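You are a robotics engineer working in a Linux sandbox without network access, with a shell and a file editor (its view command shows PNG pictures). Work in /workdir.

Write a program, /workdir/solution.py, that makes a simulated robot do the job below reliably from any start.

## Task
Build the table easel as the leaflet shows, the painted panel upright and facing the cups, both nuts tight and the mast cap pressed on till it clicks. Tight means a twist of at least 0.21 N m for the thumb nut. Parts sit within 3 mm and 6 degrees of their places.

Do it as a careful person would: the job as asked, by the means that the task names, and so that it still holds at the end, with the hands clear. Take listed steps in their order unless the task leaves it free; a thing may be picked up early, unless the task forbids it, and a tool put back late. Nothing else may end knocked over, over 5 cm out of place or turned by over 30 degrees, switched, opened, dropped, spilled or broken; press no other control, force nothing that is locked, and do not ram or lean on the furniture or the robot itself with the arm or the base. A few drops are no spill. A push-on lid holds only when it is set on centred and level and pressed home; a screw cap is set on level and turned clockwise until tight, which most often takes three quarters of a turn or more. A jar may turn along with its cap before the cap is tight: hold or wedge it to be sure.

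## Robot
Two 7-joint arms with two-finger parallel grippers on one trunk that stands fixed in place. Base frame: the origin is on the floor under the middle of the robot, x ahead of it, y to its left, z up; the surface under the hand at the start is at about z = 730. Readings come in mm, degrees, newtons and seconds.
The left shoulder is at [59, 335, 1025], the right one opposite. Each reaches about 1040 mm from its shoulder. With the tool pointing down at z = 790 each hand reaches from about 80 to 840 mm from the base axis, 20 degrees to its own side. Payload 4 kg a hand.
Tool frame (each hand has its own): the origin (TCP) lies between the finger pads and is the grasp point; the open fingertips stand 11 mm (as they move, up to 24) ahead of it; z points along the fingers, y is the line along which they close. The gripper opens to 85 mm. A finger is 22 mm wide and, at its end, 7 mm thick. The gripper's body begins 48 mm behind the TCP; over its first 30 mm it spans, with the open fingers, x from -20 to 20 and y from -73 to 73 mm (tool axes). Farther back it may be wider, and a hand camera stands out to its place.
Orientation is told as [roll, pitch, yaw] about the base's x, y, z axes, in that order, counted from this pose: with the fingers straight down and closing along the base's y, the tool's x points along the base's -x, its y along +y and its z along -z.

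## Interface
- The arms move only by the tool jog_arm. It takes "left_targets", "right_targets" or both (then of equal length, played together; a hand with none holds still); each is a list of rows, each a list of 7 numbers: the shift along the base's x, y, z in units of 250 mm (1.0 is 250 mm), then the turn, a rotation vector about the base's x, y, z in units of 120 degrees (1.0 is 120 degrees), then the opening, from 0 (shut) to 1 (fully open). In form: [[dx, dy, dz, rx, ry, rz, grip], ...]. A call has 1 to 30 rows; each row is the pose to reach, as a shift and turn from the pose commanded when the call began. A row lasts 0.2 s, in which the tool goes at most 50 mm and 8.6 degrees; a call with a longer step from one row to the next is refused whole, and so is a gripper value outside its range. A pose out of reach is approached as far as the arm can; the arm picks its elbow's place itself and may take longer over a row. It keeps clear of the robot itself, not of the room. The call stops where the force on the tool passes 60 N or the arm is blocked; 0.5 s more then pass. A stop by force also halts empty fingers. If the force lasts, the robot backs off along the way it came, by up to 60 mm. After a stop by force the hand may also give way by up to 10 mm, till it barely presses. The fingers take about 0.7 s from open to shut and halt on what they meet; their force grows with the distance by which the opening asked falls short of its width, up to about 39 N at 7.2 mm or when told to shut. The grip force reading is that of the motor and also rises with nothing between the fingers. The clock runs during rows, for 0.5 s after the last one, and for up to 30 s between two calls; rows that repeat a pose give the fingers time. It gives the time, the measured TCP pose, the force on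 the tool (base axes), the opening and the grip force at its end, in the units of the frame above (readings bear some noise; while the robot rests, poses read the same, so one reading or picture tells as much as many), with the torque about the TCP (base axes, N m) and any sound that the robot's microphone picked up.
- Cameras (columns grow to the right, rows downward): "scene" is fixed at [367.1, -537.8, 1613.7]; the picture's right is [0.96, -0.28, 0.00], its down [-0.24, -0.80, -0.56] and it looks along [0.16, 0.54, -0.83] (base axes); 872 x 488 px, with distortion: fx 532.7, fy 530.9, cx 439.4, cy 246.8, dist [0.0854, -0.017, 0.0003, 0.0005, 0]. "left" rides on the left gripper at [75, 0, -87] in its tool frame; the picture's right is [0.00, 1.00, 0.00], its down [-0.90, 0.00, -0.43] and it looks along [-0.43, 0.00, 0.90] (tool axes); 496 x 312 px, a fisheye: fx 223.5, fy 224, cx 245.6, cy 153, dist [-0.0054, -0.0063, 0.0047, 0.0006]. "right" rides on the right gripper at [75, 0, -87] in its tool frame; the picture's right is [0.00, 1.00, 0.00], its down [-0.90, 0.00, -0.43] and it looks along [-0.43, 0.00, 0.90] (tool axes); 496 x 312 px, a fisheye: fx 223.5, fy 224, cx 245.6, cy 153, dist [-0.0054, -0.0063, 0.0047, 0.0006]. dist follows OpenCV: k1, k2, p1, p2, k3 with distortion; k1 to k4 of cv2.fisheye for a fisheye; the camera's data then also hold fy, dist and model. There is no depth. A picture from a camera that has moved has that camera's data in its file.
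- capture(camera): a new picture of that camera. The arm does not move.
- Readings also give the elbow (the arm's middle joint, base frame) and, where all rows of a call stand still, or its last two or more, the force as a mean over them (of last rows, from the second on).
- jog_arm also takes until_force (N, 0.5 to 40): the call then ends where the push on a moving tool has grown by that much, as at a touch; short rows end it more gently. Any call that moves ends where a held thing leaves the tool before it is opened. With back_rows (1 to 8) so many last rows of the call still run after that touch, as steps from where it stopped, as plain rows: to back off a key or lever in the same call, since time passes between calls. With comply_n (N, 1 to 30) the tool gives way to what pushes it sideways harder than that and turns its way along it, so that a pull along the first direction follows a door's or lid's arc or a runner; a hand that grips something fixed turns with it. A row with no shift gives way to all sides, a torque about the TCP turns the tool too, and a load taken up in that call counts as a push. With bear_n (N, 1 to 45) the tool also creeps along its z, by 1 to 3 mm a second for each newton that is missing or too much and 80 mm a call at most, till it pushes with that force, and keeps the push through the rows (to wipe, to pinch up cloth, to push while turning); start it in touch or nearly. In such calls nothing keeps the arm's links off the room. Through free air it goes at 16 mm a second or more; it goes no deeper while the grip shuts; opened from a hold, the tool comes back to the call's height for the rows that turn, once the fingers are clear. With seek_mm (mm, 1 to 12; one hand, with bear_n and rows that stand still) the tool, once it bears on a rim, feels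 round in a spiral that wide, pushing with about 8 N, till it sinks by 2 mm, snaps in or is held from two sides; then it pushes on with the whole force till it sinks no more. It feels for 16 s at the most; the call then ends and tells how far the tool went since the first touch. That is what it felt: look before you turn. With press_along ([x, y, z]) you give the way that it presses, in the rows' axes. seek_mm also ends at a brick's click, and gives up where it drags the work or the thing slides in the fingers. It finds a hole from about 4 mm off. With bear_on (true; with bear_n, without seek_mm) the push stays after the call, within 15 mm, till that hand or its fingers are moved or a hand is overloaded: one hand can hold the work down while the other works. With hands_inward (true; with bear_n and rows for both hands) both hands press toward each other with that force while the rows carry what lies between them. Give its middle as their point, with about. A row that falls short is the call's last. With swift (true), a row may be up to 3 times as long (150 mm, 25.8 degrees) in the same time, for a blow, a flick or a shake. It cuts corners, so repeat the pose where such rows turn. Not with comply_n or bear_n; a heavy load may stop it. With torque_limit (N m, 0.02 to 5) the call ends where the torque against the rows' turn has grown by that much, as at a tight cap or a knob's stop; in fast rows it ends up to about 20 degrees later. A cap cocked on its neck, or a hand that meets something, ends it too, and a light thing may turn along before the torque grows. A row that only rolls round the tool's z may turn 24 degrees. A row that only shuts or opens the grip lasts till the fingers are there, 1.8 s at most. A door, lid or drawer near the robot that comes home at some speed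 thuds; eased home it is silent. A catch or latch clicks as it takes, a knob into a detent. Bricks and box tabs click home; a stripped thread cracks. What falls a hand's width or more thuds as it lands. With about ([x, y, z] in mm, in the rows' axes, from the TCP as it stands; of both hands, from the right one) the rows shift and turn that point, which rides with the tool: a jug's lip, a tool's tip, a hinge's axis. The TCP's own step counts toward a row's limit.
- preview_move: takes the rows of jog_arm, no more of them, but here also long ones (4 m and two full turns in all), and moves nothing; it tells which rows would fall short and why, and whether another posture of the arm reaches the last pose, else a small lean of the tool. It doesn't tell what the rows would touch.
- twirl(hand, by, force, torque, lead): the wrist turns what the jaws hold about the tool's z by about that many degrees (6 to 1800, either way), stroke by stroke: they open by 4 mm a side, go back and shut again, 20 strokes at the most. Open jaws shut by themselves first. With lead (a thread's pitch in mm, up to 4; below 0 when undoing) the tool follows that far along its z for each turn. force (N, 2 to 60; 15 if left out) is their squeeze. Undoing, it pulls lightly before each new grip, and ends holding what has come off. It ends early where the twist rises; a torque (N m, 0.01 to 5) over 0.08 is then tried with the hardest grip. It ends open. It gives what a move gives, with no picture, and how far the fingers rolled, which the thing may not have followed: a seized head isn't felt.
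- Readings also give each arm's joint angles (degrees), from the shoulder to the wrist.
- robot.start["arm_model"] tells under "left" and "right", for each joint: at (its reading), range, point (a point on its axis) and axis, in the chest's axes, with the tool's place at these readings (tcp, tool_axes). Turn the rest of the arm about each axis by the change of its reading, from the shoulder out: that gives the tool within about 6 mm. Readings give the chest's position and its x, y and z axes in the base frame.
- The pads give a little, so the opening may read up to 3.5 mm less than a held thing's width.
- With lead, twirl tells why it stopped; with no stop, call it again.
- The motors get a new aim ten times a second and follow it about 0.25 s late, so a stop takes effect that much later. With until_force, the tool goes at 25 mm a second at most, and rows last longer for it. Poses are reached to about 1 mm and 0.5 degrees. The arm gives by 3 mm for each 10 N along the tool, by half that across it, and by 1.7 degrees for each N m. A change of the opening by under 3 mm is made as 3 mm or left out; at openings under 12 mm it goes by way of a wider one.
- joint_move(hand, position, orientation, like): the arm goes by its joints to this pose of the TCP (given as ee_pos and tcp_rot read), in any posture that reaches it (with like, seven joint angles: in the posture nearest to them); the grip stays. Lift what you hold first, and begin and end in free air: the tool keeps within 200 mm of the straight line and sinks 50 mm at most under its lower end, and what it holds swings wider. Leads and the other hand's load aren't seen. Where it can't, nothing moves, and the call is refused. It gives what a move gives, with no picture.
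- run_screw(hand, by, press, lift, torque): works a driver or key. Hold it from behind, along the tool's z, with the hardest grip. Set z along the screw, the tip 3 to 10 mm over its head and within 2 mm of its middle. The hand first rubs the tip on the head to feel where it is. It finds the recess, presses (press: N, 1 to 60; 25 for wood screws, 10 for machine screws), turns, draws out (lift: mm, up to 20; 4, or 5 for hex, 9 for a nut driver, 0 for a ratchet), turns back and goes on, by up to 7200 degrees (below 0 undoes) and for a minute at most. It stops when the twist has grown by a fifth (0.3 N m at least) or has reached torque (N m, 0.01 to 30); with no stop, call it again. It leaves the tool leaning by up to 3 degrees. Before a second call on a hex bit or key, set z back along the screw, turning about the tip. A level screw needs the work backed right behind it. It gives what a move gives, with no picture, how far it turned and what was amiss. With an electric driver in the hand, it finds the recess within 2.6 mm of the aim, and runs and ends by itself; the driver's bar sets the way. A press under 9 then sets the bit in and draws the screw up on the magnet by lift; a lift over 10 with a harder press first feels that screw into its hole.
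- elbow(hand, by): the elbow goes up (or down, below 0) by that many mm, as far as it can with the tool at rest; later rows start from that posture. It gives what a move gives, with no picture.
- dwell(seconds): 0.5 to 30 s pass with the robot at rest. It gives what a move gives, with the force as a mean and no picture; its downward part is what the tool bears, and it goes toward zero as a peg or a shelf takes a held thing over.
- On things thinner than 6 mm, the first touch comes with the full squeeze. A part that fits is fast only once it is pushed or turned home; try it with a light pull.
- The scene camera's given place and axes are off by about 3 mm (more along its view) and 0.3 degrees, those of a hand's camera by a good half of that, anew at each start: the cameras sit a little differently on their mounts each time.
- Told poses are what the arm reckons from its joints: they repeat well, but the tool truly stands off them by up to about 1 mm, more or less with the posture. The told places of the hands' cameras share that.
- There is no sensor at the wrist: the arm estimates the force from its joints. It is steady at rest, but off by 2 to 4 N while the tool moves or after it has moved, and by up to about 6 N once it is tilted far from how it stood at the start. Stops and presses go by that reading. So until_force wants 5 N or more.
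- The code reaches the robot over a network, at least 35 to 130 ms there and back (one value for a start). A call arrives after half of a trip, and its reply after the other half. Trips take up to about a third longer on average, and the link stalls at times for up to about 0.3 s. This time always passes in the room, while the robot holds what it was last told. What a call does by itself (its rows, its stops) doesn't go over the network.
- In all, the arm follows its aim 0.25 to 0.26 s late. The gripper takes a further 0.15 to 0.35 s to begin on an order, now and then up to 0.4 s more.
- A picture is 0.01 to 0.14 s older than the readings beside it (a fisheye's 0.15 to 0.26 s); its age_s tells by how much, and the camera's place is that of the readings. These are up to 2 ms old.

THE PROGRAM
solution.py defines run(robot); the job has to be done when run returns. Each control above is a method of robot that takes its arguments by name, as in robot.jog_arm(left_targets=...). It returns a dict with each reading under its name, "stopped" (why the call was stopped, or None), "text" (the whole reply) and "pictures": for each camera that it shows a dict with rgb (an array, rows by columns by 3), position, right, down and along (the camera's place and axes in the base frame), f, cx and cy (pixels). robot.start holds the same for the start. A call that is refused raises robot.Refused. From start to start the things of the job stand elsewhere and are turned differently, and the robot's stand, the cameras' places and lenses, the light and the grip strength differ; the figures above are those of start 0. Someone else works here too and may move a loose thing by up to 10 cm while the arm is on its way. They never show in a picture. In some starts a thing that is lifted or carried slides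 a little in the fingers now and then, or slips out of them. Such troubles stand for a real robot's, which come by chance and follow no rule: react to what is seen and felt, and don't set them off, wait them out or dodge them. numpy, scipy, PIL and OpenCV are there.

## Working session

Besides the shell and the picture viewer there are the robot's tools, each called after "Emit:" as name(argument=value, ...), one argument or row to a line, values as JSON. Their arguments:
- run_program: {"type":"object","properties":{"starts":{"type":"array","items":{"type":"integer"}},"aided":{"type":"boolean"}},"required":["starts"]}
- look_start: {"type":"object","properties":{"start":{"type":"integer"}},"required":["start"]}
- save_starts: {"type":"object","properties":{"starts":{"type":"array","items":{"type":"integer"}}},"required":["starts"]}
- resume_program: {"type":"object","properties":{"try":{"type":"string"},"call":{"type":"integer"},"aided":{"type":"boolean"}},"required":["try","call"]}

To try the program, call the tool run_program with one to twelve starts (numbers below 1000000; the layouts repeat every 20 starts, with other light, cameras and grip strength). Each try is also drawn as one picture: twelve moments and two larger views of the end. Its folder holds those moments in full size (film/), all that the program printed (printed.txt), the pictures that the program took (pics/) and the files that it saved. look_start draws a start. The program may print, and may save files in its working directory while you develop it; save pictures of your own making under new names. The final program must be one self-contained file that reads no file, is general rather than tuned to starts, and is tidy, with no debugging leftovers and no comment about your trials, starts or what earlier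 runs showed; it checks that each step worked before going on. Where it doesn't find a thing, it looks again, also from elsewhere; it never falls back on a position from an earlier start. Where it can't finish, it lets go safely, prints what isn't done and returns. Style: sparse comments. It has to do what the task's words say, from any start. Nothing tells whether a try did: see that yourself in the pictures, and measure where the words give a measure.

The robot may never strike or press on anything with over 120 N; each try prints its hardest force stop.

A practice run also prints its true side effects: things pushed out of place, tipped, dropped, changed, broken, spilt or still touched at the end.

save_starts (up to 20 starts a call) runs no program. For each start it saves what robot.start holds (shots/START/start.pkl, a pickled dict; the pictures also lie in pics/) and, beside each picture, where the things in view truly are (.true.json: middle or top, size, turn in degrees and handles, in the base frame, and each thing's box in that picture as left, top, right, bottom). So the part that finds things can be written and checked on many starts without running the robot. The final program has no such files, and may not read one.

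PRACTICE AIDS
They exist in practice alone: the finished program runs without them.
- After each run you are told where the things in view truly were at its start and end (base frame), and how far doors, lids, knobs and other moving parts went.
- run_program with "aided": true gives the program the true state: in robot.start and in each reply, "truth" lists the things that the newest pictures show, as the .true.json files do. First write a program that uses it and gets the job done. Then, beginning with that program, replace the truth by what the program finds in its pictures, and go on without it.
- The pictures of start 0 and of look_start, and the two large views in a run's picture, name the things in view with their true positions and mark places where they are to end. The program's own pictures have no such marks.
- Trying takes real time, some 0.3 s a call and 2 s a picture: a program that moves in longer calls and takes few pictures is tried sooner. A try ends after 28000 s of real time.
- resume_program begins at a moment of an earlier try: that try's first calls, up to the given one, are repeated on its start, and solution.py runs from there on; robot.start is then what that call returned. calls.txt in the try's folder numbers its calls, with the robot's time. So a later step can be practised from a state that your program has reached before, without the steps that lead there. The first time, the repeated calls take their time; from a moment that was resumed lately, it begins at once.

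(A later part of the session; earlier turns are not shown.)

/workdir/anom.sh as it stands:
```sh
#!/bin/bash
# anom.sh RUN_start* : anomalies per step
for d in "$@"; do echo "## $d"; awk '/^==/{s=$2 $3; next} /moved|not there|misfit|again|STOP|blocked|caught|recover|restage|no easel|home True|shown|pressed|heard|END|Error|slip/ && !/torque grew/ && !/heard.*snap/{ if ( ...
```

Emit:
run_program(
  starts=[2,4,5,7,10,11,16,19],
  aided=true,
)

```text
start 2: the program ran to its end; ended at 301 s after 197 calls; force stops 0; side effects: none; picture: runs/021_start2/film.png
truly, at the start (base frame, mm): easel upright middle [552.0, 340.0, 752.0], turned -90.0 degrees; thick washer middle [415.0, -35.0, 752.0], turned -90.0 degrees; white water cup middle [443.0, -240.0, 759.0], turned -175.0 degrees; easel upright middle [552.0, 396.0, 752.0], turned -90.0 degrees; thick washer middle [415.0, -85.0, 752.0], turned -90.0 degrees; white water cup middle [745.0, 255.0, 749.0], turned -94.0 degrees; dark peg middle [503.0, -25.0, 750.0], turned -90.0 degrees; dark peg middle [503.0, -77.0, 750.0], turned -90.0 degrees; dark peg middle [487.0, -129.0, 750.0], turned -90.0 degrees; grooved ledge middle [425.0, 155.0, 757.0], turned -90.0 degrees; easel cross rail middle [466.0, 600.0, 746.0], turned 0.0 degrees; short mast middle [462.0, 527.0, 749.0], turned -90.0 degrees; painted panel middle [648.0, -145.0, 817.0], turned -90.0 degrees; panel clamp middle [558.0, 497.0, 753.0], turned -38.0 degrees; thumb nut middle [547.0, -150.0, 749.0], turned 75.0 degrees; thumb nut middle [384.0, -209.0, 749.0], turned 111.0 degrees
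truly, at the end (base frame, mm): easel upright middle [610.0, 65.0, 850.0], turned -90.0 degrees; thick washer middle [415.0, -35.0, 752.0], turned -90.0 degrees; white water cup middle [443.0, -240.0, 759.0], turned -175.0 degrees; easel upright middle [610.0, 245.0, 850.0], turned -90.0 degrees; thick washer middle [415.0, -85.0, 752.0], turned -90.0 degrees; white water cup middle [541.0, -235.0, 759.0], turned -179.0 degrees; dark peg middle [607.0, 65.0, 800.0], turned -89.0 degrees; dark peg middle [608.0, 245.0, 800.0], turned -89.0 degrees; dark peg middle [487.0, -129.0, 750.0], turned -90.0 degrees; grooved ledge middle [461.0, 86.0, 757.0], turned -90.0 degrees; easel cross rail middle [466.0, 600.0, 746.0], turned 0.0 degrees; short mast middle [462.0, 527.0, 749.0], turned -90.0 degrees; painted panel middle [647.0, -145.0, 817.0], turned -90.0 degrees; panel clamp middle [558.0, 497.0, 753.0], turned -38.0 degrees; thumb nut middle [547.0, -150.0, 749.0], turned 75.0 degrees; thumb nut middle [384.0, -209.0, 749.0], turned 111.0 degrees
Not done: there is no way to take the ledge; still to fit: ledge, rail, washer, nut, mast, peg, panel, clamp, cap, cup

start 4: the program ran to its end; ended at 1220 s after 661 calls; force stops 0; side effects: none; picture: runs/021_start4/film.png
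truly, at the start (base frame, mm): easel upright middle [452.0, 140.0, 752.0], turned -90.0 degrees; thick washer middle [315.0, -235.0, 752.0], turned -90.0 degrees; white water cup middle [364.0, -457.0, 759.0], turned 58.0 degrees; easel upright middle [452.0, 196.0, 752.0], turned -90.0 degrees; thick washer middle [315.0, -285.0, 752.0], turned -90.0 degrees; white water cup middle [551.0, -243.0, 759.0], turned -47.0 degrees; dark peg middle [403.0, -225.0, 750.0], turned -90.0 degrees; dark peg middle [403.0, -277.0, 750.0], turned -90.0 degrees; dark peg middle [387.0, -329.0, 750.0], turned -90.0 degrees; grooved ledge middle [277.0, -17.0, 757.0], turned -83.0 degrees; easel cross rail middle [395.0, 260.0, 753.0], turned -172.0 degrees; short mast middle [362.0, 327.0, 749.0], turned -90.0 degrees; painted panel middle [548.0, -345.0, 817.0], turned -90.0 degrees; panel clamp middle [527.0, 368.0, 749.0], turned 51.0 degrees; thumb nut middle [483.0, -208.0, 749.0], turned 128.0 degrees; thumb nut middle [462.0, -418.0, 749.0], turned 12.0 degrees
truly, at the end (base frame, mm): easel upright middle [510.0, -134.0, 850.0], turned -92.0 degrees; thick washer middle [510.0, -135.0, 938.0], turned -168.0 degrees; white water cup middle [430.0, -9.0, 777.0], turned 58.0 degrees; easel upright middle [510.0, 45.0, 850.0], turned -93.0 degrees; thick washer middle [509.0, 45.0, 938.0], turned -69.0 degrees; white water cup middle [430.0, -81.0, 777.0], turned -31.0 degrees; grooved ledge middle [503.0, -45.0, 818.0], turned -90.0 degrees; easel cross rail middle [510.0, -45.0, 925.0], turned 91.0 degrees; short mast middle [511.0, -45.0, 958.0], turned -90.0 degrees; painted panel middle [488.0, -44.0, 888.0], turned -90.0 degrees; panel clamp middle [499.0,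 -45.0, 964.0], turned -90.0 degrees; thumb nut middle [510.0, -134.0, 947.0], turned 125.0 degrees; thumb nut middle [510.0, 45.0, 947.0], turned 36.0 degrees; mast cap middle [512.0, -45.0, 1003.0], turned -118.0 degrees

start 5: the program ran to its end; ended at 1056 s after 648 calls; force stops 0; side effects: none; picture: runs/021_start5/film.png
truly, at the start (base frame, mm): easel upright middle [502.0, 240.0, 752.0], turned -90.0 degrees; thick washer middle [365.0, -135.0, 752.0], turned -90.0 degrees; white water cup middle [490.0, -325.0, 759.0], turned -26.0 degrees; easel upright middle [502.0, 296.0, 752.0], turned -90.0 degrees; thick washer middle [365.0, -185.0, 752.0], turned -90.0 degrees; white water cup middle [547.0, -257.0, 759.0], turned 149.0 degrees; dark peg middle [453.0, -125.0, 750.0], turned -90.0 degrees; dark peg middle [453.0, -177.0, 750.0], turned -90.0 degrees; dark peg middle [437.0, -229.0, 750.0], turned -90.0 degrees; grooved ledge middle [375.0, 55.0, 757.0], turned -90.0 degrees; easel cross rail middle [623.0, 451.0, 753.0], turned -47.0 degrees; short mast middle [412.0, 427.0, 749.0], turned -90.0 degrees; painted panel middle [598.0, -245.0, 817.0], turned -90.0 degrees; panel clamp middle [472.0, 484.0, 749.0], turned -79.0 degrees; thumb nut middle [314.0, -119.0, 740.0], turned 74.0 degrees; thumb nut middle [413.0, -353.0, 749.0], turned 153.0 degrees
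truly, at the end (base frame, mm): easel upright middle [560.0, -35.0, 850.0], turned -92.0 degrees; white water cup middle [481.0, 92.0, 779.0], turned -12.0 degrees; easel upright middle [560.0, 145.0, 850.0], turned -93.0 degrees; thick washer middle [559.0, 145.0, 938.0], turned -72.0 degrees; white water cup middle [480.0, 19.0, 777.0], turned 164.0 degrees; grooved ledge middle [553.0, 55.0, 818.0], turned -90.0 degrees; easel cross rail middle [560.0, 55.0, 925.0], turned -89.0 degrees; short mast middle [561.0, 55.0, 958.0], turned -90.0 degrees; painted panel middle [537.0, 56.0, 888.0], turned -90.0 degrees; panel clamp middle [548.0, 55.0, 964.0], turned -90.0 degrees; thumb nut middle [560.0, -35.0, 947.0], turned 12.0 degrees; thumb nut middle [560.0, 145.0, 947.0], turned 151.0 degrees; mast cap middle [562.0, 55.0, 1003.0], turned 69.0 degrees

start 7: the program ran to its end; ended at 953 s after 523 calls; force stops 0; side effects: none; picture: runs/021_start7/film.png
truly, at the start (base frame, mm): easel upright middle [602.0, 290.0, 752.0], turned -90.0 degrees; thick washer middle [465.0, -85.0, 752.0], turned -90.0 degrees; white water cup middle [430.0, -291.0, 759.0], turned -88.0 degrees; easel upright middle [602.0, 346.0, 752.0], turned -90.0 degrees; thick washer middle [465.0, -135.0, 752.0], turned -90.0 degrees; white water cup middle [689.0, -304.0, 759.0], turned 99.0 degrees; dark peg middle [553.0, -75.0, 750.0], turned -90.0 degrees; dark peg middle [553.0, -127.0, 750.0], turned -90.0 degrees; dark peg middle [537.0, -179.0, 750.0], turned -90.0 degrees; grooved ledge middle [475.0, 105.0, 757.0], turned -90.0 degrees; easel cross rail middle [590.0, 410.0, 753.0], turned 0.0 degrees; short mast middle [512.0, 477.0, 749.0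], turned -90.0 degrees; painted panel middle [698.0, -195.0, 817.0], turned -90.0 degrees; panel clamp middle [648.0, 507.0, 752.0], turned -145.0 degrees; thumb nut middle [539.0, -338.0, 744.0], turned 177.0 degrees; thumb nut middle [633.0, -249.0, 749.0], turned 78.0 degrees
truly, at the end (base frame, mm): easel upright middle [675.0, 17.0, 850.0], turned -88.0 degrees; white water cup middle [430.0, -291.0, 759.0], turned -87.0 degrees; white water cup middle [689.0, -304.0, 759.0], turned 99.0 degrees; grooved ledge middle [662.0, 106.0, 818.0], turned -86.0 degrees; easel cross rail middle [668.0, 106.0, 925.0], turned -86.0 degrees; short mast middle [668.0, 106.0, 958.0], turned -86.0 degrees; painted panel middle [644.0, 104.0, 888.0], turned -86.0 degrees; panel clamp middle [649.0, 508.0, 752.0], turned -144.0 degrees; thumb nut middle [662.0, 197.0, 947.0], turned 22.0 degrees; mast cap middle [528.0, 599.0, 741.0], turned 13.0 degrees
Not done: crash; still to fit: clamp, cap, cup

start 10: the program ran to its end; ended at 1183 s after 701 calls; force stops 0; side effects: none; picture: runs/021_start10/film.png
truly, at the start (base frame, mm): easel upright middle [452.0, 340.0, 752.0], turned -90.0 degrees; thick washer middle [315.0, -35.0, 752.0], turned -90.0 degrees; white water cup middle [479.0, -314.0, 749.0], turned -2.0 degrees; easel upright middle [452.0, 396.0, 752.0], turned -90.0 degrees; thick washer middle [315.0, -85.0, 752.0], turned -90.0 degrees; white water cup middle [625.0, -173.0, 752.0], turned 134.0 degrees; dark peg middle [403.0, -25.0, 750.0], turned -90.0 degrees; dark peg middle [403.0, -77.0, 750.0], turned -90.0 degrees; dark peg middle [387.0, -129.0, 750.0], turned -90.0 degrees; grooved ledge middle [294.0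, 279.0, 757.0], turned -88.0 degrees; easel cross rail middle [440.0, 460.0, 753.0], turned 0.0 degrees; short mast middle [362.0, 527.0, 749.0], turned -90.0 degrees; painted panel middle [549.0, -145.0, 817.0], turned -90.0 degrees; panel clamp middle [449.0, 601.0, 744.0], turned -85.0 degrees; thumb nut middle [392.0, -273.0, 749.0], turned 102.0 degrees; thumb nut middle [462.0, -199.0, 749.0], turned -74.0 degrees
truly, at the end (base frame, mm): easel upright middle [509.0, 66.0, 850.0], turned -93.0 degrees; thick washer middle [508.0, 66.0, 938.0], turned -100.0 degrees; white water cup middle [431.0, 193.0, 777.0], turned 103.0 degrees; easel upright middle [510.0, 246.0, 850.0], turned -93.0 degrees; thick washer middle [509.0, 246.0, 938.0], turned -84.0 degrees; white water cup middle [430.0, 121.0, 777.0], turned 151.0 degrees; dark peg middle [514.0, 155.0, 927.0], turned -91.0 degrees; grooved ledge middle [502.0, 156.0, 818.0], turned -90.0 degrees; easel cross rail middle [508.0, 155.0, 925.0], turned -90.0 degrees; short mast middle [509.0, 155.0, 958.0], turned -90.0 degrees; painted panel middle [487.0, 156.0, 888.0], turned -90.0 degrees; panel clamp middle [497.0, 156.0, 964.0], turned -90.0 degrees; thumb nut middle [510.0, 246.0, 947.0], turned 103.0 degrees; thumb nut middle [509.0, 66.0, 947.0], turned -86.0 degrees; mast cap middle [511.0, 155.0, 1003.0], turned 62.0 degrees

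start 11: the program ran to its end; ended at 1079 s after 624 calls; force stops 0; side effects: none; picture: runs/021_start11/film.png
truly, at the start (base frame, mm): easel upright middle [502.0, 190.0, 752.0], turned -90.0 degrees; thick washer middle [365.0, -185.0, 752.0], turned -90.0 degrees; white water cup middle [365.0, -318.0, 759.0], turned -75.0 degrees; easel upright middle [502.0, 246.0, 752.0], turned -90.0 degrees; thick washer middle [365.0, -235.0, 752.0], turned -90.0 degrees; white water cup middle [639.0, -165.0, 759.0], turned 152.0 degrees; dark peg middle [453.0, -175.0, 750.0], turned -90.0 degrees; dark peg middle [453.0, -227.0, 750.0], turned -90.0 degrees; dark peg middle [437.0, -279.0, 750.0], turned -90.0 degrees; grooved ledge middle [375.0, 5.0, 757.0], turned -90.0 degrees; easel cross rail middle [402.0, 457.0, 743.0], turned 177.0 degrees; short mast middle [412.0, 377.0, 749.0], turned -90.0 degrees; painted panel middle [599.0, -295.0, 817.0], turned -90.0 degrees; panel clamp middle [620.0, 347.0, 749.0], turned -39.0 degrees; thumb nut middle [316.0, -135.0, 742.0], turned -93.0 degrees; thumb nut middle [500.0, -439.0, 744.0], turned 178.0 degrees
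truly, at the end (base frame, mm): easel upright middle [560.0, -84.0, 850.0], turned -92.0 degrees; thick washer middle [560.0, -84.0, 938.0], turned -95.0 degrees; white water cup middle [481.0, -30.0, 779.0], turned -59.0 degrees; easel upright middle [560.0, 95.0, 850.0], turned -92.0 degrees; thick washer middle [559.0, 95.0, 938.0], turned -70.0 degrees; white water cup middle [481.0, 42.0, 779.0], turned 169.0 degrees; dark peg middle [566.0, 5.0, 927.0], turned -90.0 degrees; grooved ledge middle [553.0, 5.0, 818.0], turned -90.0 degrees; easel cross rail middle [559.0, 5.0, 925.0], turned 90.0 degrees; short mast middle [560.0, 5.0, 958.0], turned -90.0 degrees; painted panel middle [538.0, 5.0, 888.0], turned -90.0 degrees; panel clamp middle [548.0, 5.0, 964.0], turned -90.0 degrees; thumb nut middle [560.0, -84.0, 947.0], turned 178.0 degrees; thumb nut middle [560.0, 94.0, 947.0], turned -161.0 degrees; mast cap middle [562.0, 5.0, 1003.0], turned -55.0 degrees

start 16: the program ran to its end; ended at 1236 s after 716 calls; force stops 0; side effects: none; picture: runs/021_start16/film.png
truly, at the start (base frame, mm): easel upright middle [652.0, 290.0, 752.0], turned -90.0 degrees; thick washer middle [515.0, -85.0, 752.0], turned -90.0 degrees; white water cup middle [569.0, -315.0, 759.0], turned 161.0 degrees; easel upright middle [652.0, 346.0, 752.0], turned -90.0 degrees; thick washer middle [515.0, -135.0, 752.0], turned -90.0 degrees; white water cup middle [845.0, -66.0, 749.0], turned -87.0 degrees; dark peg middle [603.0, -75.0, 750.0], turned -90.0 degrees; dark peg middle [603.0, -127.0, 750.0], turned -90.0 degrees; dark peg middle [587.0, -179.0, 750.0], turned -90.0 degrees; grooved ledge middle [498.0, 121.0, 757.0], turned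 -70.0 degrees; easel cross rail middle [640.0, 410.0, 753.0], turned 0.0 degrees; short mast middle [562.0, 477.0, 749.0], turned -90.0 degrees; painted panel middle [749.0, -195.0, 817.0], turned -90.0 degrees; panel clamp middle [686.0, 491.0, 753.0], turned 83.0 degrees; thumb nut middle [500.0, -179.0, 749.0], turned 31.0 degrees; thumb nut middle [659.0, -238.0, 749.0], turned 131.0 degrees
truly, at the end (base frame, mm): easel upright middle [692.0, 15.0, 850.0], turned -92.0 degrees; white water cup middle [569.0, -315.0, 759.0], turned 162.0 degrees; easel upright middle [691.0, 195.0, 850.0], turned -92.0 degrees; thick washer middle [691.0, 195.0, 938.0], turned -86.0 degrees; white water cup middle [552.0, -30.0, 761.0], turned -90.0 degrees; dark peg middle [689.0, 15.0, 799.0], turned -91.0 degrees; dark peg middle [687.0, 195.0, 799.0], turned -90.0 degrees; dark peg middle [697.0, 105.0, 927.0], turned -90.0 degrees; grooved ledge middle [684.0, 105.0, 818.0], turned -90.0 degrees; easel cross rail middle [691.0, 106.0, 925.0], turned -90.0 degrees; short mast middle [691.0, 105.0, 958.0], turned -90.0 degrees; painted panel middle [668.0, 104.0, 888.0], turned -90.0 degrees; panel clamp middle [679.0, 105.0, 964.0], turned -90.0 degrees; thumb nut middle [691.0, 195.0, 947.0], turned 32.0 degrees; thumb nut middle [692.0, 15.0, 947.0], turned 133.0 degrees; mast cap middle [609.0, 136.0, 771.0], turned 148.0 degrees
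Not done: there is no way to take the cap; still to fit: cap, cup

start 19: the program ran to its end; ended at 1120 s after 656 calls; force stops 0; side effects: none; picture: runs/021_start19/film.png
truly, at the start (base frame, mm): easel upright middle [502.0, 340.0, 752.0], turned -90.0 degrees; thick washer middle [365.0, -35.0, 752.0], turned -90.0 degrees; white water cup middle [401.0, -260.0, 759.0], turned -88.0 degrees; easel upright middle [502.0, 396.0, 752.0], turned -90.0 degrees; thick washer middle [365.0, -85.0, 752.0], turned -90.0 degrees; white water cup middle [649.0, -12.0, 759.0], turned 177.0 degrees; dark peg middle [453.0, -25.0, 750.0], turned -90.0 degrees; dark peg middle [453.0, -77.0, 750.0], turned -90.0 degrees; dark peg middle [437.0, -129.0, 750.0], turned -90.0 degrees; grooved ledge middle [318.0, 146.0, 756.0], turned 81.0 degrees; easel cross rail middle [438.0, 458.0, 753.0], turned 2.0 degrees; short mast middle [412.0, 527.0, 749.0], turned -90.0 degrees; painted panel middle [598.0, -145.0, 817.0], turned -90.0 degrees; panel clamp middle [630.0, 574.0, 749.0], turned -50.0 degrees; thumb nut middle [536.0, -211.0, 749.0], turned 10.0 degrees; thumb nut middle [502.0, -287.0, 744.0], turned 180.0 degrees
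truly, at the end (base frame, mm): easel upright middle [560.0, 66.0, 850.0], turned -92.0 degrees; white water cup middle [480.0, 191.0, 777.0], turned -73.0 degrees; easel upright middle [559.0, 246.0, 850.0], turned -92.0 degrees; white water cup middle [481.0, 119.0, 779.0], turned -174.0 degrees; dark peg middle [565.0, 155.0, 927.0], turned -90.0 degrees; grooved ledge middle [553.0, 156.0, 818.0], turned -90.0 degrees; easel cross rail middle [559.0, 155.0, 925.0], turned -90.0 degrees; short mast middle [560.0, 155.0, 958.0], turned -90.0 degrees; painted panel middle [537.0, 157.0, 888.0], turned -90.0 degrees; panel clamp middle [548.0, 155.0, 964.0], turned -90.0 degrees; thumb nut middle [559.0, 246.0, 947.0], turned -155.0 degrees; mast cap middle [562.0, 155.0, 1003.0], turned 64.0 degrees
```

```bash
cd /workdir
W=70 ./anom.sh 021_start{2,4,5,7,10,11,16,19} | sed 's/| slip?[^|]*//g; s/| moved panel[^|]*//g'
```

```text
## 021_start2
|restage cup left w38 [ 0. 0. 18.] c7.8 (z[ 0.1 0.1 -1. ] x[-1. 0.1 -0.|101 recover #[18, 19] cup m0.45 e[ 0.4 -0.4 -0. ] t90/90|restage cup right w38 [ 0. 0. 18.] c6.8 (z[ 0.6 -0. -0.8] x[-0.8 -0. -
('upright',1) |restage upright left w20 [ 0. 0. 80.] c6.0 (z[-0. 0. -1.] x[-1. -0. 0.
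('ledge',0) |274 not there #[54] ledge m0.01 e[-34.9 68.5 -0.3] t0/0|286 recover #[55, 56] ledge m0.84 e[ 0.4 -0.6 -0. ] t0/0|END 300.9 ['there is no way to take the ledge; still to fit: ledge, ra
## 021_start4

('upright',1) | moved upright 164 206 334 9 [ 1.3 -0. -3.1 -0. 0.1 0.1]
('peg',1) |restage peg right w15.2 [ 0. 0. -9.] c12.9 (z[-0. 0. -1.] x[-1. -0. 0.|155 recover #[33, 34] peg m0.72 e[ 1.3 -0.3 -0.8] t98/82
('ledge',0) |197 not there #[44] ledge m0.08 e[-56.6 25.9 -0.3] t0/0| STOP out of reach ["left hand out of reach, approached as far as the |229 recover #[45, 46] ledge m0.82 e[-0.1 -0.2 -0.1] t0/0
('nut',-1) | STOP stopped in row 3 (right hand): the held thing left the tool; the|430 recover #[71, 72] nut m0.44 e[ 0.2 -1. -0.1] t0/0
('nut',1) | moved base 64 174 1067 1 [-1.7 0.2 -0. 0. -0. 0.7]| moved upright 24 39 90 2 [-1.6 -0.2 -0. 0.1 -0.9 0. ]| moved base 296 323 1038 19 [ 1.4 0.6 0. 0. 0. -1.5]
('panel',0) 
('cap',0) 
('cup',1) | moved clamp 36 80 324 1 [ 1.7 2.7 0.5 0.8 2.1 -0.9]|END 1220.1 []
## 021_start5

('upright',1) |restage upright left w20 [ 0. 0. 80.] c6.0 (z[-0. 0. -1.] x[-1. -0. 0.| home True left 19.0 off [0.9 0.5 0. ] [-1.2 2.9 -1. ] [-0.15 -0.03 -0| caught 1.0 [-2.3 0.5 1.1]
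('ledge',0) 
('washer',-1) |290 again #[58] washer m0.48 e[ 0.8 -0.2 -0.1] t0/0
('washer',1) |330 again #[64] washer m0.65 e[-0.2 0.5 -0.1] t0/0
('nut',-1) | blocked (5.379380470427339, 0.43620280522076177) [0.4 0.3 3. ]|360 recover #[68, 69] nut m0.60 e[ 0.9 0. -2.1] t28/28| blocked (5.953416933606393, 0.2289023087961046) [0.2 0.7 0.9]|376 recover #[73, 74] nut m0.57 e[ 0.9 0.2 -1.4] t28/28
('panel',0) 
('cup',1) | moved cup 21 120 312 4 [ 3.5 2.5 0. -2.2 2. 0. ]| moved washer 14 34 135 0 [-2.9 3.4 -0.4 -0.1 -0.2 0. ]| shown washer 61 165|END 1055.7 []
## 021_start7

('peg',-1) | moved base 507 541 1063 50 [ 2.8 -0.5 0. -0. -0. 1.3]| moved base 203 546 1065 2 [ 5.1 0.1 0. -0. -0. 2.3]
('ledge',0) 
('washer',1) |317 again #[68] washer m0.18 e[ 0.2 -0.5 -0.1] t0/0|320 again #[69] washer m0.82 e[ 1. 0.2 -0.2] t0/0
('peg',0) | STOP stopped in row 2 (left hand): the held thing left the tool; the 
('panel',0) 
('clamp',0) | self.recover(thing)| File "solution.py", line 1573, in recover|ValueError: operands could not be broadcast together with shapes (139,|END 953.1 ['crash; still to fit: clamp, cap, cup']
## 021_start10

('upright',-1) | caught -1.0 [2.9 0. 1.3]| caught -0.5 [2.6 0.1 0.8]| caught -0.7 [1.6 0.7 1.4]| caught -0.9 [1.7 2.2 1.1]| caught -0.7 [2.1 0.7 3.4]| caught -0.6 [1.6 0.7 1.3]| home True left 0.9 off [-1.4 -0.8 -0. ] [0.8 0.2 1.2] [-0.19 0.08 -0.
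('upright',1) |restage upright left w20 [ 0. 0. 80.] c6.0 (z[ 0. 0. -1.] x[-1. 0. -0.|147 not there #[23] upright m0.07 e[ -5.6 -47.6 -0.2] t89/90|151 recover #[24, 25] upright m0.72 e[ 0.3 -0.5 -0.1] t90/90
('washer',1) |381 again #[66] washer m0.64 e[ 0.2 -1.5 -0. ] t0/0
('nut',1) | shown base 223 604|580 no easel #[77] base m0.66|misfit| moved rail 52 377 801 4 [-2.9 -1.5 -0. 0.3 -0.5 1.6]
('mast',0) |restage mast left w22 [ 0. 0. 32.] c8.0 (z[-0. 0. -1.] x[-1. -0. 0.] s
('peg',0) | STOP stopped in row 2 (left hand): the held thing left the tool; the 
('panel',0) 
('cup',-1) | home True left 1.3 off [ 0.1 0.3 -0. ] [-1.7 -0.2 2.5] [ 0.03 -0.18 0
('cup',1) | moved washer 9 20 58 1 [-3.5 1.1 -0.3 0. -0.1 0. ]| moved clamp 80 116 279 15 [ 1.7 -1.1 0.2 0. 2.6 -0.1]|END 1183.3 []
## 021_start11
|restage cup right w38 [ 0. 0. 18.] c7.5 (z[ 0. -0. -1.] x[-1. -0.3 -0.
('peg',-1) | STOP out of reach ["left hand out of reach, approached as far as the 
('washer',-1) |319 again #[57] washer m0.36 e[ 0.5 -0.4 -0.1] t0/0
('washer',1) |354 again #[63] washer m0.83 e[ 0.1 -0.3 -0.1] t0/0
('nut',1) | moved base 62 341 1056 1 [-2. -0.2 -0. -0. -0. 1.5]| moved base 667 668 1800 18 [ 0.6 -0. -0. 0. -0. -0.9]
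('peg',0) | STOP stopped in row 2 (right hand): the held thing left the tool; the
('panel',0) 
('cup',-1) | moved cup 62 147 311 2 [ 3.1 1.6 0. -1.6 1.8 0. ]
('cup',1) | home True left 3.6 off [0.8 0.5 0. ] [-0.9 -0.6 2.2] [ 0. -0.38 -0.08| moved cup 92 125 312 7 [ 3.3 2.7 0. -3.3 1. 0. ]|END 1078.9 []
## 021_start16
|restage cup right w38 [ 0. 0. 18.] c7.0 (z[ 0.5 0. -0.9] x[-0.9 -0. -0
('upright',1) |132 not there #[26] upright m0.00 e[79.6 57.9 0.2] t90/90|136 recover #[27, 28] upright m0.85 e[-0.2 -0.1 1. ] t90/90
('washer',-1) | moved washer 34 62 169 2 [ 3.4 2. -4.1 0.4 -0.6 -0. ]| home True left 9.2 off [ 0.6 0.2 -0. ] [-0.1 0.6 -0.3] [-0.16 0.16 -0| home True left 8.4 off [ 2.2 1.2 -0. ] [ 0.4 -0.9 0.5] [0.19 0. 0.12]| home True left 8.9 off [ 1. 1.1 -0. ] [-0.6 -0.4 0.2] [ 0.1 -0.04 -0.| home True left 9.5 off [-0.2 0.3 -0. ] [ 1. -0.2 0. ] [ 0.06 0.08 -0.| home True left 9.4 off [ 0.1 1.7 -0. ] [-0.4 -1.2 1.7] [0.11 0.02 0.0| home True left 9.0 off [ 1.5 1. -0. ] [ 0.9 -0.7 -0.7] [0.17 0.13 0.0| home True left 9.5 off [-0.5 0.7 -0. ] [ 0.2 -0.3 -0.6] [ 0.01 0.03 -| home True left 9.4 off [ 2.2 -0.7 0. ] [ 1.1 -0.3 0. ] [ 0.01 0.13 -0| home True left 9.6 off [ 0.6 1.9 -0. ] [ 0.8 -1.3 -0.2] [0.09 0.28 0.| home True left 9.4 off [ 0.3 0.2 -0. ] [ 0.6 -0.3 -0.3] [ 0.03 0. -0.
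('washer',1) |411 again #[74] washer m0.26 e[ 0.6 0.7 -0.2] t0/0
('peg',0) | STOP stopped in row 2 (left hand): the held thing left the tool; the |953 recover #[96, 97] peg m0.65 e[-0.5 0.2 -0.6] t90/90| STOP stopped in row 3 (left hand): the held thing left the tool; the |992 recover #[100, 101] peg m0.72 e[-0.6 0.3 -0.1] t90/90| STOP stopped in row 2 (left hand): the held thing left the tool; the 
('panel',0) 
('cap',0) | heard thud| STOP stopped in row 14 (left hand): the held thing left the tool; the|1176 recover #[126, 127] cap m0.23|1209 recover #[129, 130] cap m0.45|END 1236.0 ['there is no way to take the cap; still to fit: cap, cup']
## 021_start19
|restage cup left w38 [ 0. 0. 18.] c7.3 (z[ 0.1 -0.1 -1. ] x[-0.8 0.6 -
('upright',1) |restage upright left w20 [ 0. 0. 80.] c6.0 (z[ 0. 0. -1.] x[-1. -0. -0
('peg',-1) | moved peg 37 56 139 0 [ 1.4 0.1 0. -0. -0. -0.6]
('ledge',0) 
('washer',-1) |322 again #[61] washer m0.61 e[ 0.5 0.3 -0. ] t0/0
('washer',1) |347 again #[67] washer m0.63 e[-0.2 0.1 -0.1] t0/0
('nut',1) | moved base 40 242 913 8 [-3.1 -0.7 -0. -0. -0. 1.2]| moved base 660 702 1735 34 [ 2. 1.3 -0. 0. -0. -1.2]
('peg',0) | STOP stopped in row 2 (left hand): the held thing left the tool; the 
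('panel',0) 
('cup',-1) | moved cup -9 36 187 1 [-4.2 2.4 2. -0.2 -1.2 -0. ]|975 again #[120] cup m0.05 e[ 56.7 165.6 17.7] t0/0| moved cup -40 -5 320 2 [-1.7 -5.6 -0.2 0.3 0.1 0. ]|980 again #[121] cup m0.00 e[ 54.1 159.1 17.4] t0/0|987 recover #[122, 123] cup m0.42 e[-0.4 0.6 -0.1] t0/0| moved cup 53 118 313 4 [ 2.9 -2. 0.1 1.7 0.7 -0. ]
('cup',1) | moved washer 3 21 51 1 [-2.2 2.1 -0.1 -0. -0.1 0. ]| moved clamp 91 151 408 8 [ 0.7 -0.6 0. -0.1 3.6 1.3]| shown washer 29 60|END 1120.4 []
```

```bash
cd /workdir && grep -h "watch\|faced\|nudged" runs/021_start{4,5,7,10,11,16,19}/log.txt | cut -c1-170; tail -32 runs/021_start7/log.txt | cut -c1-200 | grep -v "^    \+[~^]"
```

```text
977 watch #[103] panel m0.72 e[ 0.7 -0.4  1.8] t0/0 ledge m0.79 e[1.1 0.  0.5] t0/1 [ 0.5 -1.5  1.3 -0.4 -0.3 -0.2]
1163 faced #[132] panel m0.74 e[-1.5  0.4  1. ] t3/2 ledge m0.65 e[-1.2  0.4  0.2] t0/1 [-1.67 -1.1   0.81]
   nudged right 3.9 [-1.  -0.1  1.4] [-0.02 -0.36  0.12]
1194 faced #[134] panel m0.73 e[-0.2 -0.2  0.8] t0/1 ledge m0.74 e[-1.   0.6  0.2] t0/1 [0.56 0.1  0.73]
830 watch #[105] panel m0.66 e[-0.1 -0.9  1.7] t1/0 ledge m0.72 e[-0.1 -0.   0.5] t0/1 [ 0.2 -1.   0.4 -0.4 -0.1 -0.1]
998 faced #[134] panel m0.72 e[-3.   0.4  0.7] t3/2 ledge m0.67 e[-2.5  0.5 -0. ] t0/1 [-1.85 -1.38  0.76]
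   nudged left 4.0 [-1.9 -0.6 -0.2] [-0.2  -0.64  0.07]
1034 faced #[136] panel m0.68 e[-0.8  0.4  0.7] t1/1 ledge m0.68 e[-1.8  0.7  0.4] t0/1 [-0.19  0.55  0.43]
917 watch #[100] panel m0.68 e[-1.   0.6  1.1] t0/0 ledge m0.75 e[0.  0.4 0.4] t0/1 [ 0.5 -1.3  0.6  0.  -0.3 -0.4]
939 watch #[108] panel m0.76 e[ 0.2 -0.5  1.1] t0/0 ledge m0.78 e[ 0.1 -0.1  0.4] t0/1 [ 0.7 -0.4 -0.   0.3 -0.3  0.2]
1123 faced #[141] panel m0.78 e[-0.6  0.3  0.9] t3/3 ledge m0.75 e[-0.6  0.5  0.1] t0/1 [-2.33 -1.06  0.84]
   nudged left 4.1 [ 0.4 -0.4 -0.2] [-0.06 -0.22 -0.02]
1160 faced #[143] panel m0.74 e[-0.1 -0.3  0.7] t1/1 ledge m0.80 e[-0.4  0.1  0.3] t0/1 [ 0.15 -0.26  0.54]
842 watch #[96] panel m0.76 e[ 0.8 -0.6  0.8] t0/0 ledge m0.80 e[0.1 0.  0.4] t0/0 [ 0.3 -0.9  0.4 -0.3 -0.3 -0.2]
1020 faced #[123] panel m0.76 e[-0.5 -1.4  0.8] t3/2 ledge m0.75 e[-0.8 -0.9  0.3] t0/1 [-1.99 -0.8   0.54]
   nudged left 4.2 [ 1.7 -0.2 -0.1] [-0.24  0.13  0.03]
1056 faced #[125] panel m0.73 e[-1.4 -0.3  0.6] t1/1 ledge m0.75 e[-1.6 -0.8  0.1] t0/1 [0.06 0.13 0.64]
1075 watch #[113] panel m0.79 e[0.5 0.1 1. ] t0/0 ledge m0.74 e[-0.1  0.9  0.4] t0/1 [ 0.7  0.1  0.9 -0.2 -0.1 -0.4]
846 watch #[98] panel m0.72 e[ 0.7 -0.7  0.8] t0/0 ledge m0.67 e[-0.1 -1.4  0.4] t0/1 [ 0.2  2.5 -0.4  0.2 -0.3  0.4]
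1068 faced #[137] panel m0.80 e[0.2 0.  0.9] t3/2 ledge m0.73 e[-0.7 -0.5  0.2] t0/1 [-1.5   1.61  0.75]
   nudged left 4.0 [-0.9 -0.9 -0.5] [ 0.47 -0.46 -0.04]
1098 faced #[139] panel m0.76 e[ 0.3 -0.5  0.7] t1/1 ledge m0.78 e[-1.  -0.4  0.2] t0/1 [-0.02  1.01  0.51]
  File "solution.py", line 1554, in inspect
    raise Astray
<run_path>.Astray

During handling of the above exception, another exception occurred:

Traceback (most recent call last):
  File "<string>", line 25, in _build
  File "solution.py", line 2401, in build
    self.fit(step)
  File "<string>", line 21, in _fit
  File "solution.py", line 2152, in fit
    self.persist(attempt, choose)
  File "solution.py", line 2114, in persist
    self.recover(thing)
  File "solution.py", line 1573, in recover
    for found in search(chart, thing.kind, 1, others, thing.fallen):
  File "solution.py", line 914, in search
    guesses = [g for rest in usual + odd * fallen for g in chart.guesses(kind, rest, free, count + 3)]
  File "solution.py", line 736, in guesses
    worth = self.match(terms, layers)
  File "solution.py", line 705, in match
    out[max(-i, 0):h - max(i, 0), max(-j, 0):w - max(j, 0)] += source * np.float32(weight)
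ValueError: operands could not be broadcast together with shapes (139,141) (4,1) (139,141) 

   travel left 8 4.1s [-50.  22. -40.  75.  14.  88. 132.] [-50.  21. -39.  75.  13.  88. 133.] every row is in reach
END 953.1 ['crash; still to fit: clamp, cap, cup']
```

```bash
cd /workdir && wc -l src/*.py && ls
```

```text
   107 src/a_geom.py
   188 src/b_shape.py
    71 src/c_parts.py
   267 src/d_view.py
   300 src/e_find.py
   190 src/f_arm.py
   166 src/g_plan.py
   323 src/h_rig.py
   825 src/i_job.py
  2437 total
__pycache__
all10.sh
all13.sh
anom.sh
base.py
build.sh
dev.py
devrun.py
ed.py
ex1.py
ex2.py
ex3.py
exhelp.py
exp_corner.py
exp_nut.py
kin.py
lg.sh
log.txt
mont.py
nv.py
pics
rect.py
runs
shots
show.sh
showall.sh
solution.py
src
start0
t1.py
t10.py
t11.py
t12.py
t13.py
t14.py
t15.py
t2.py
t20.py
t21.py
t22.py
t23.py
t24.py
t25.py
t26.py
t27.py
t28.py
t29.py
t3.py
t30.py
t31.py
t32.py
t33.py
t34.py
t35.py
t4.py
t5.py
t6.py
t7.py
t8.py
t9.py
tmp
trial.py
truth.py
```

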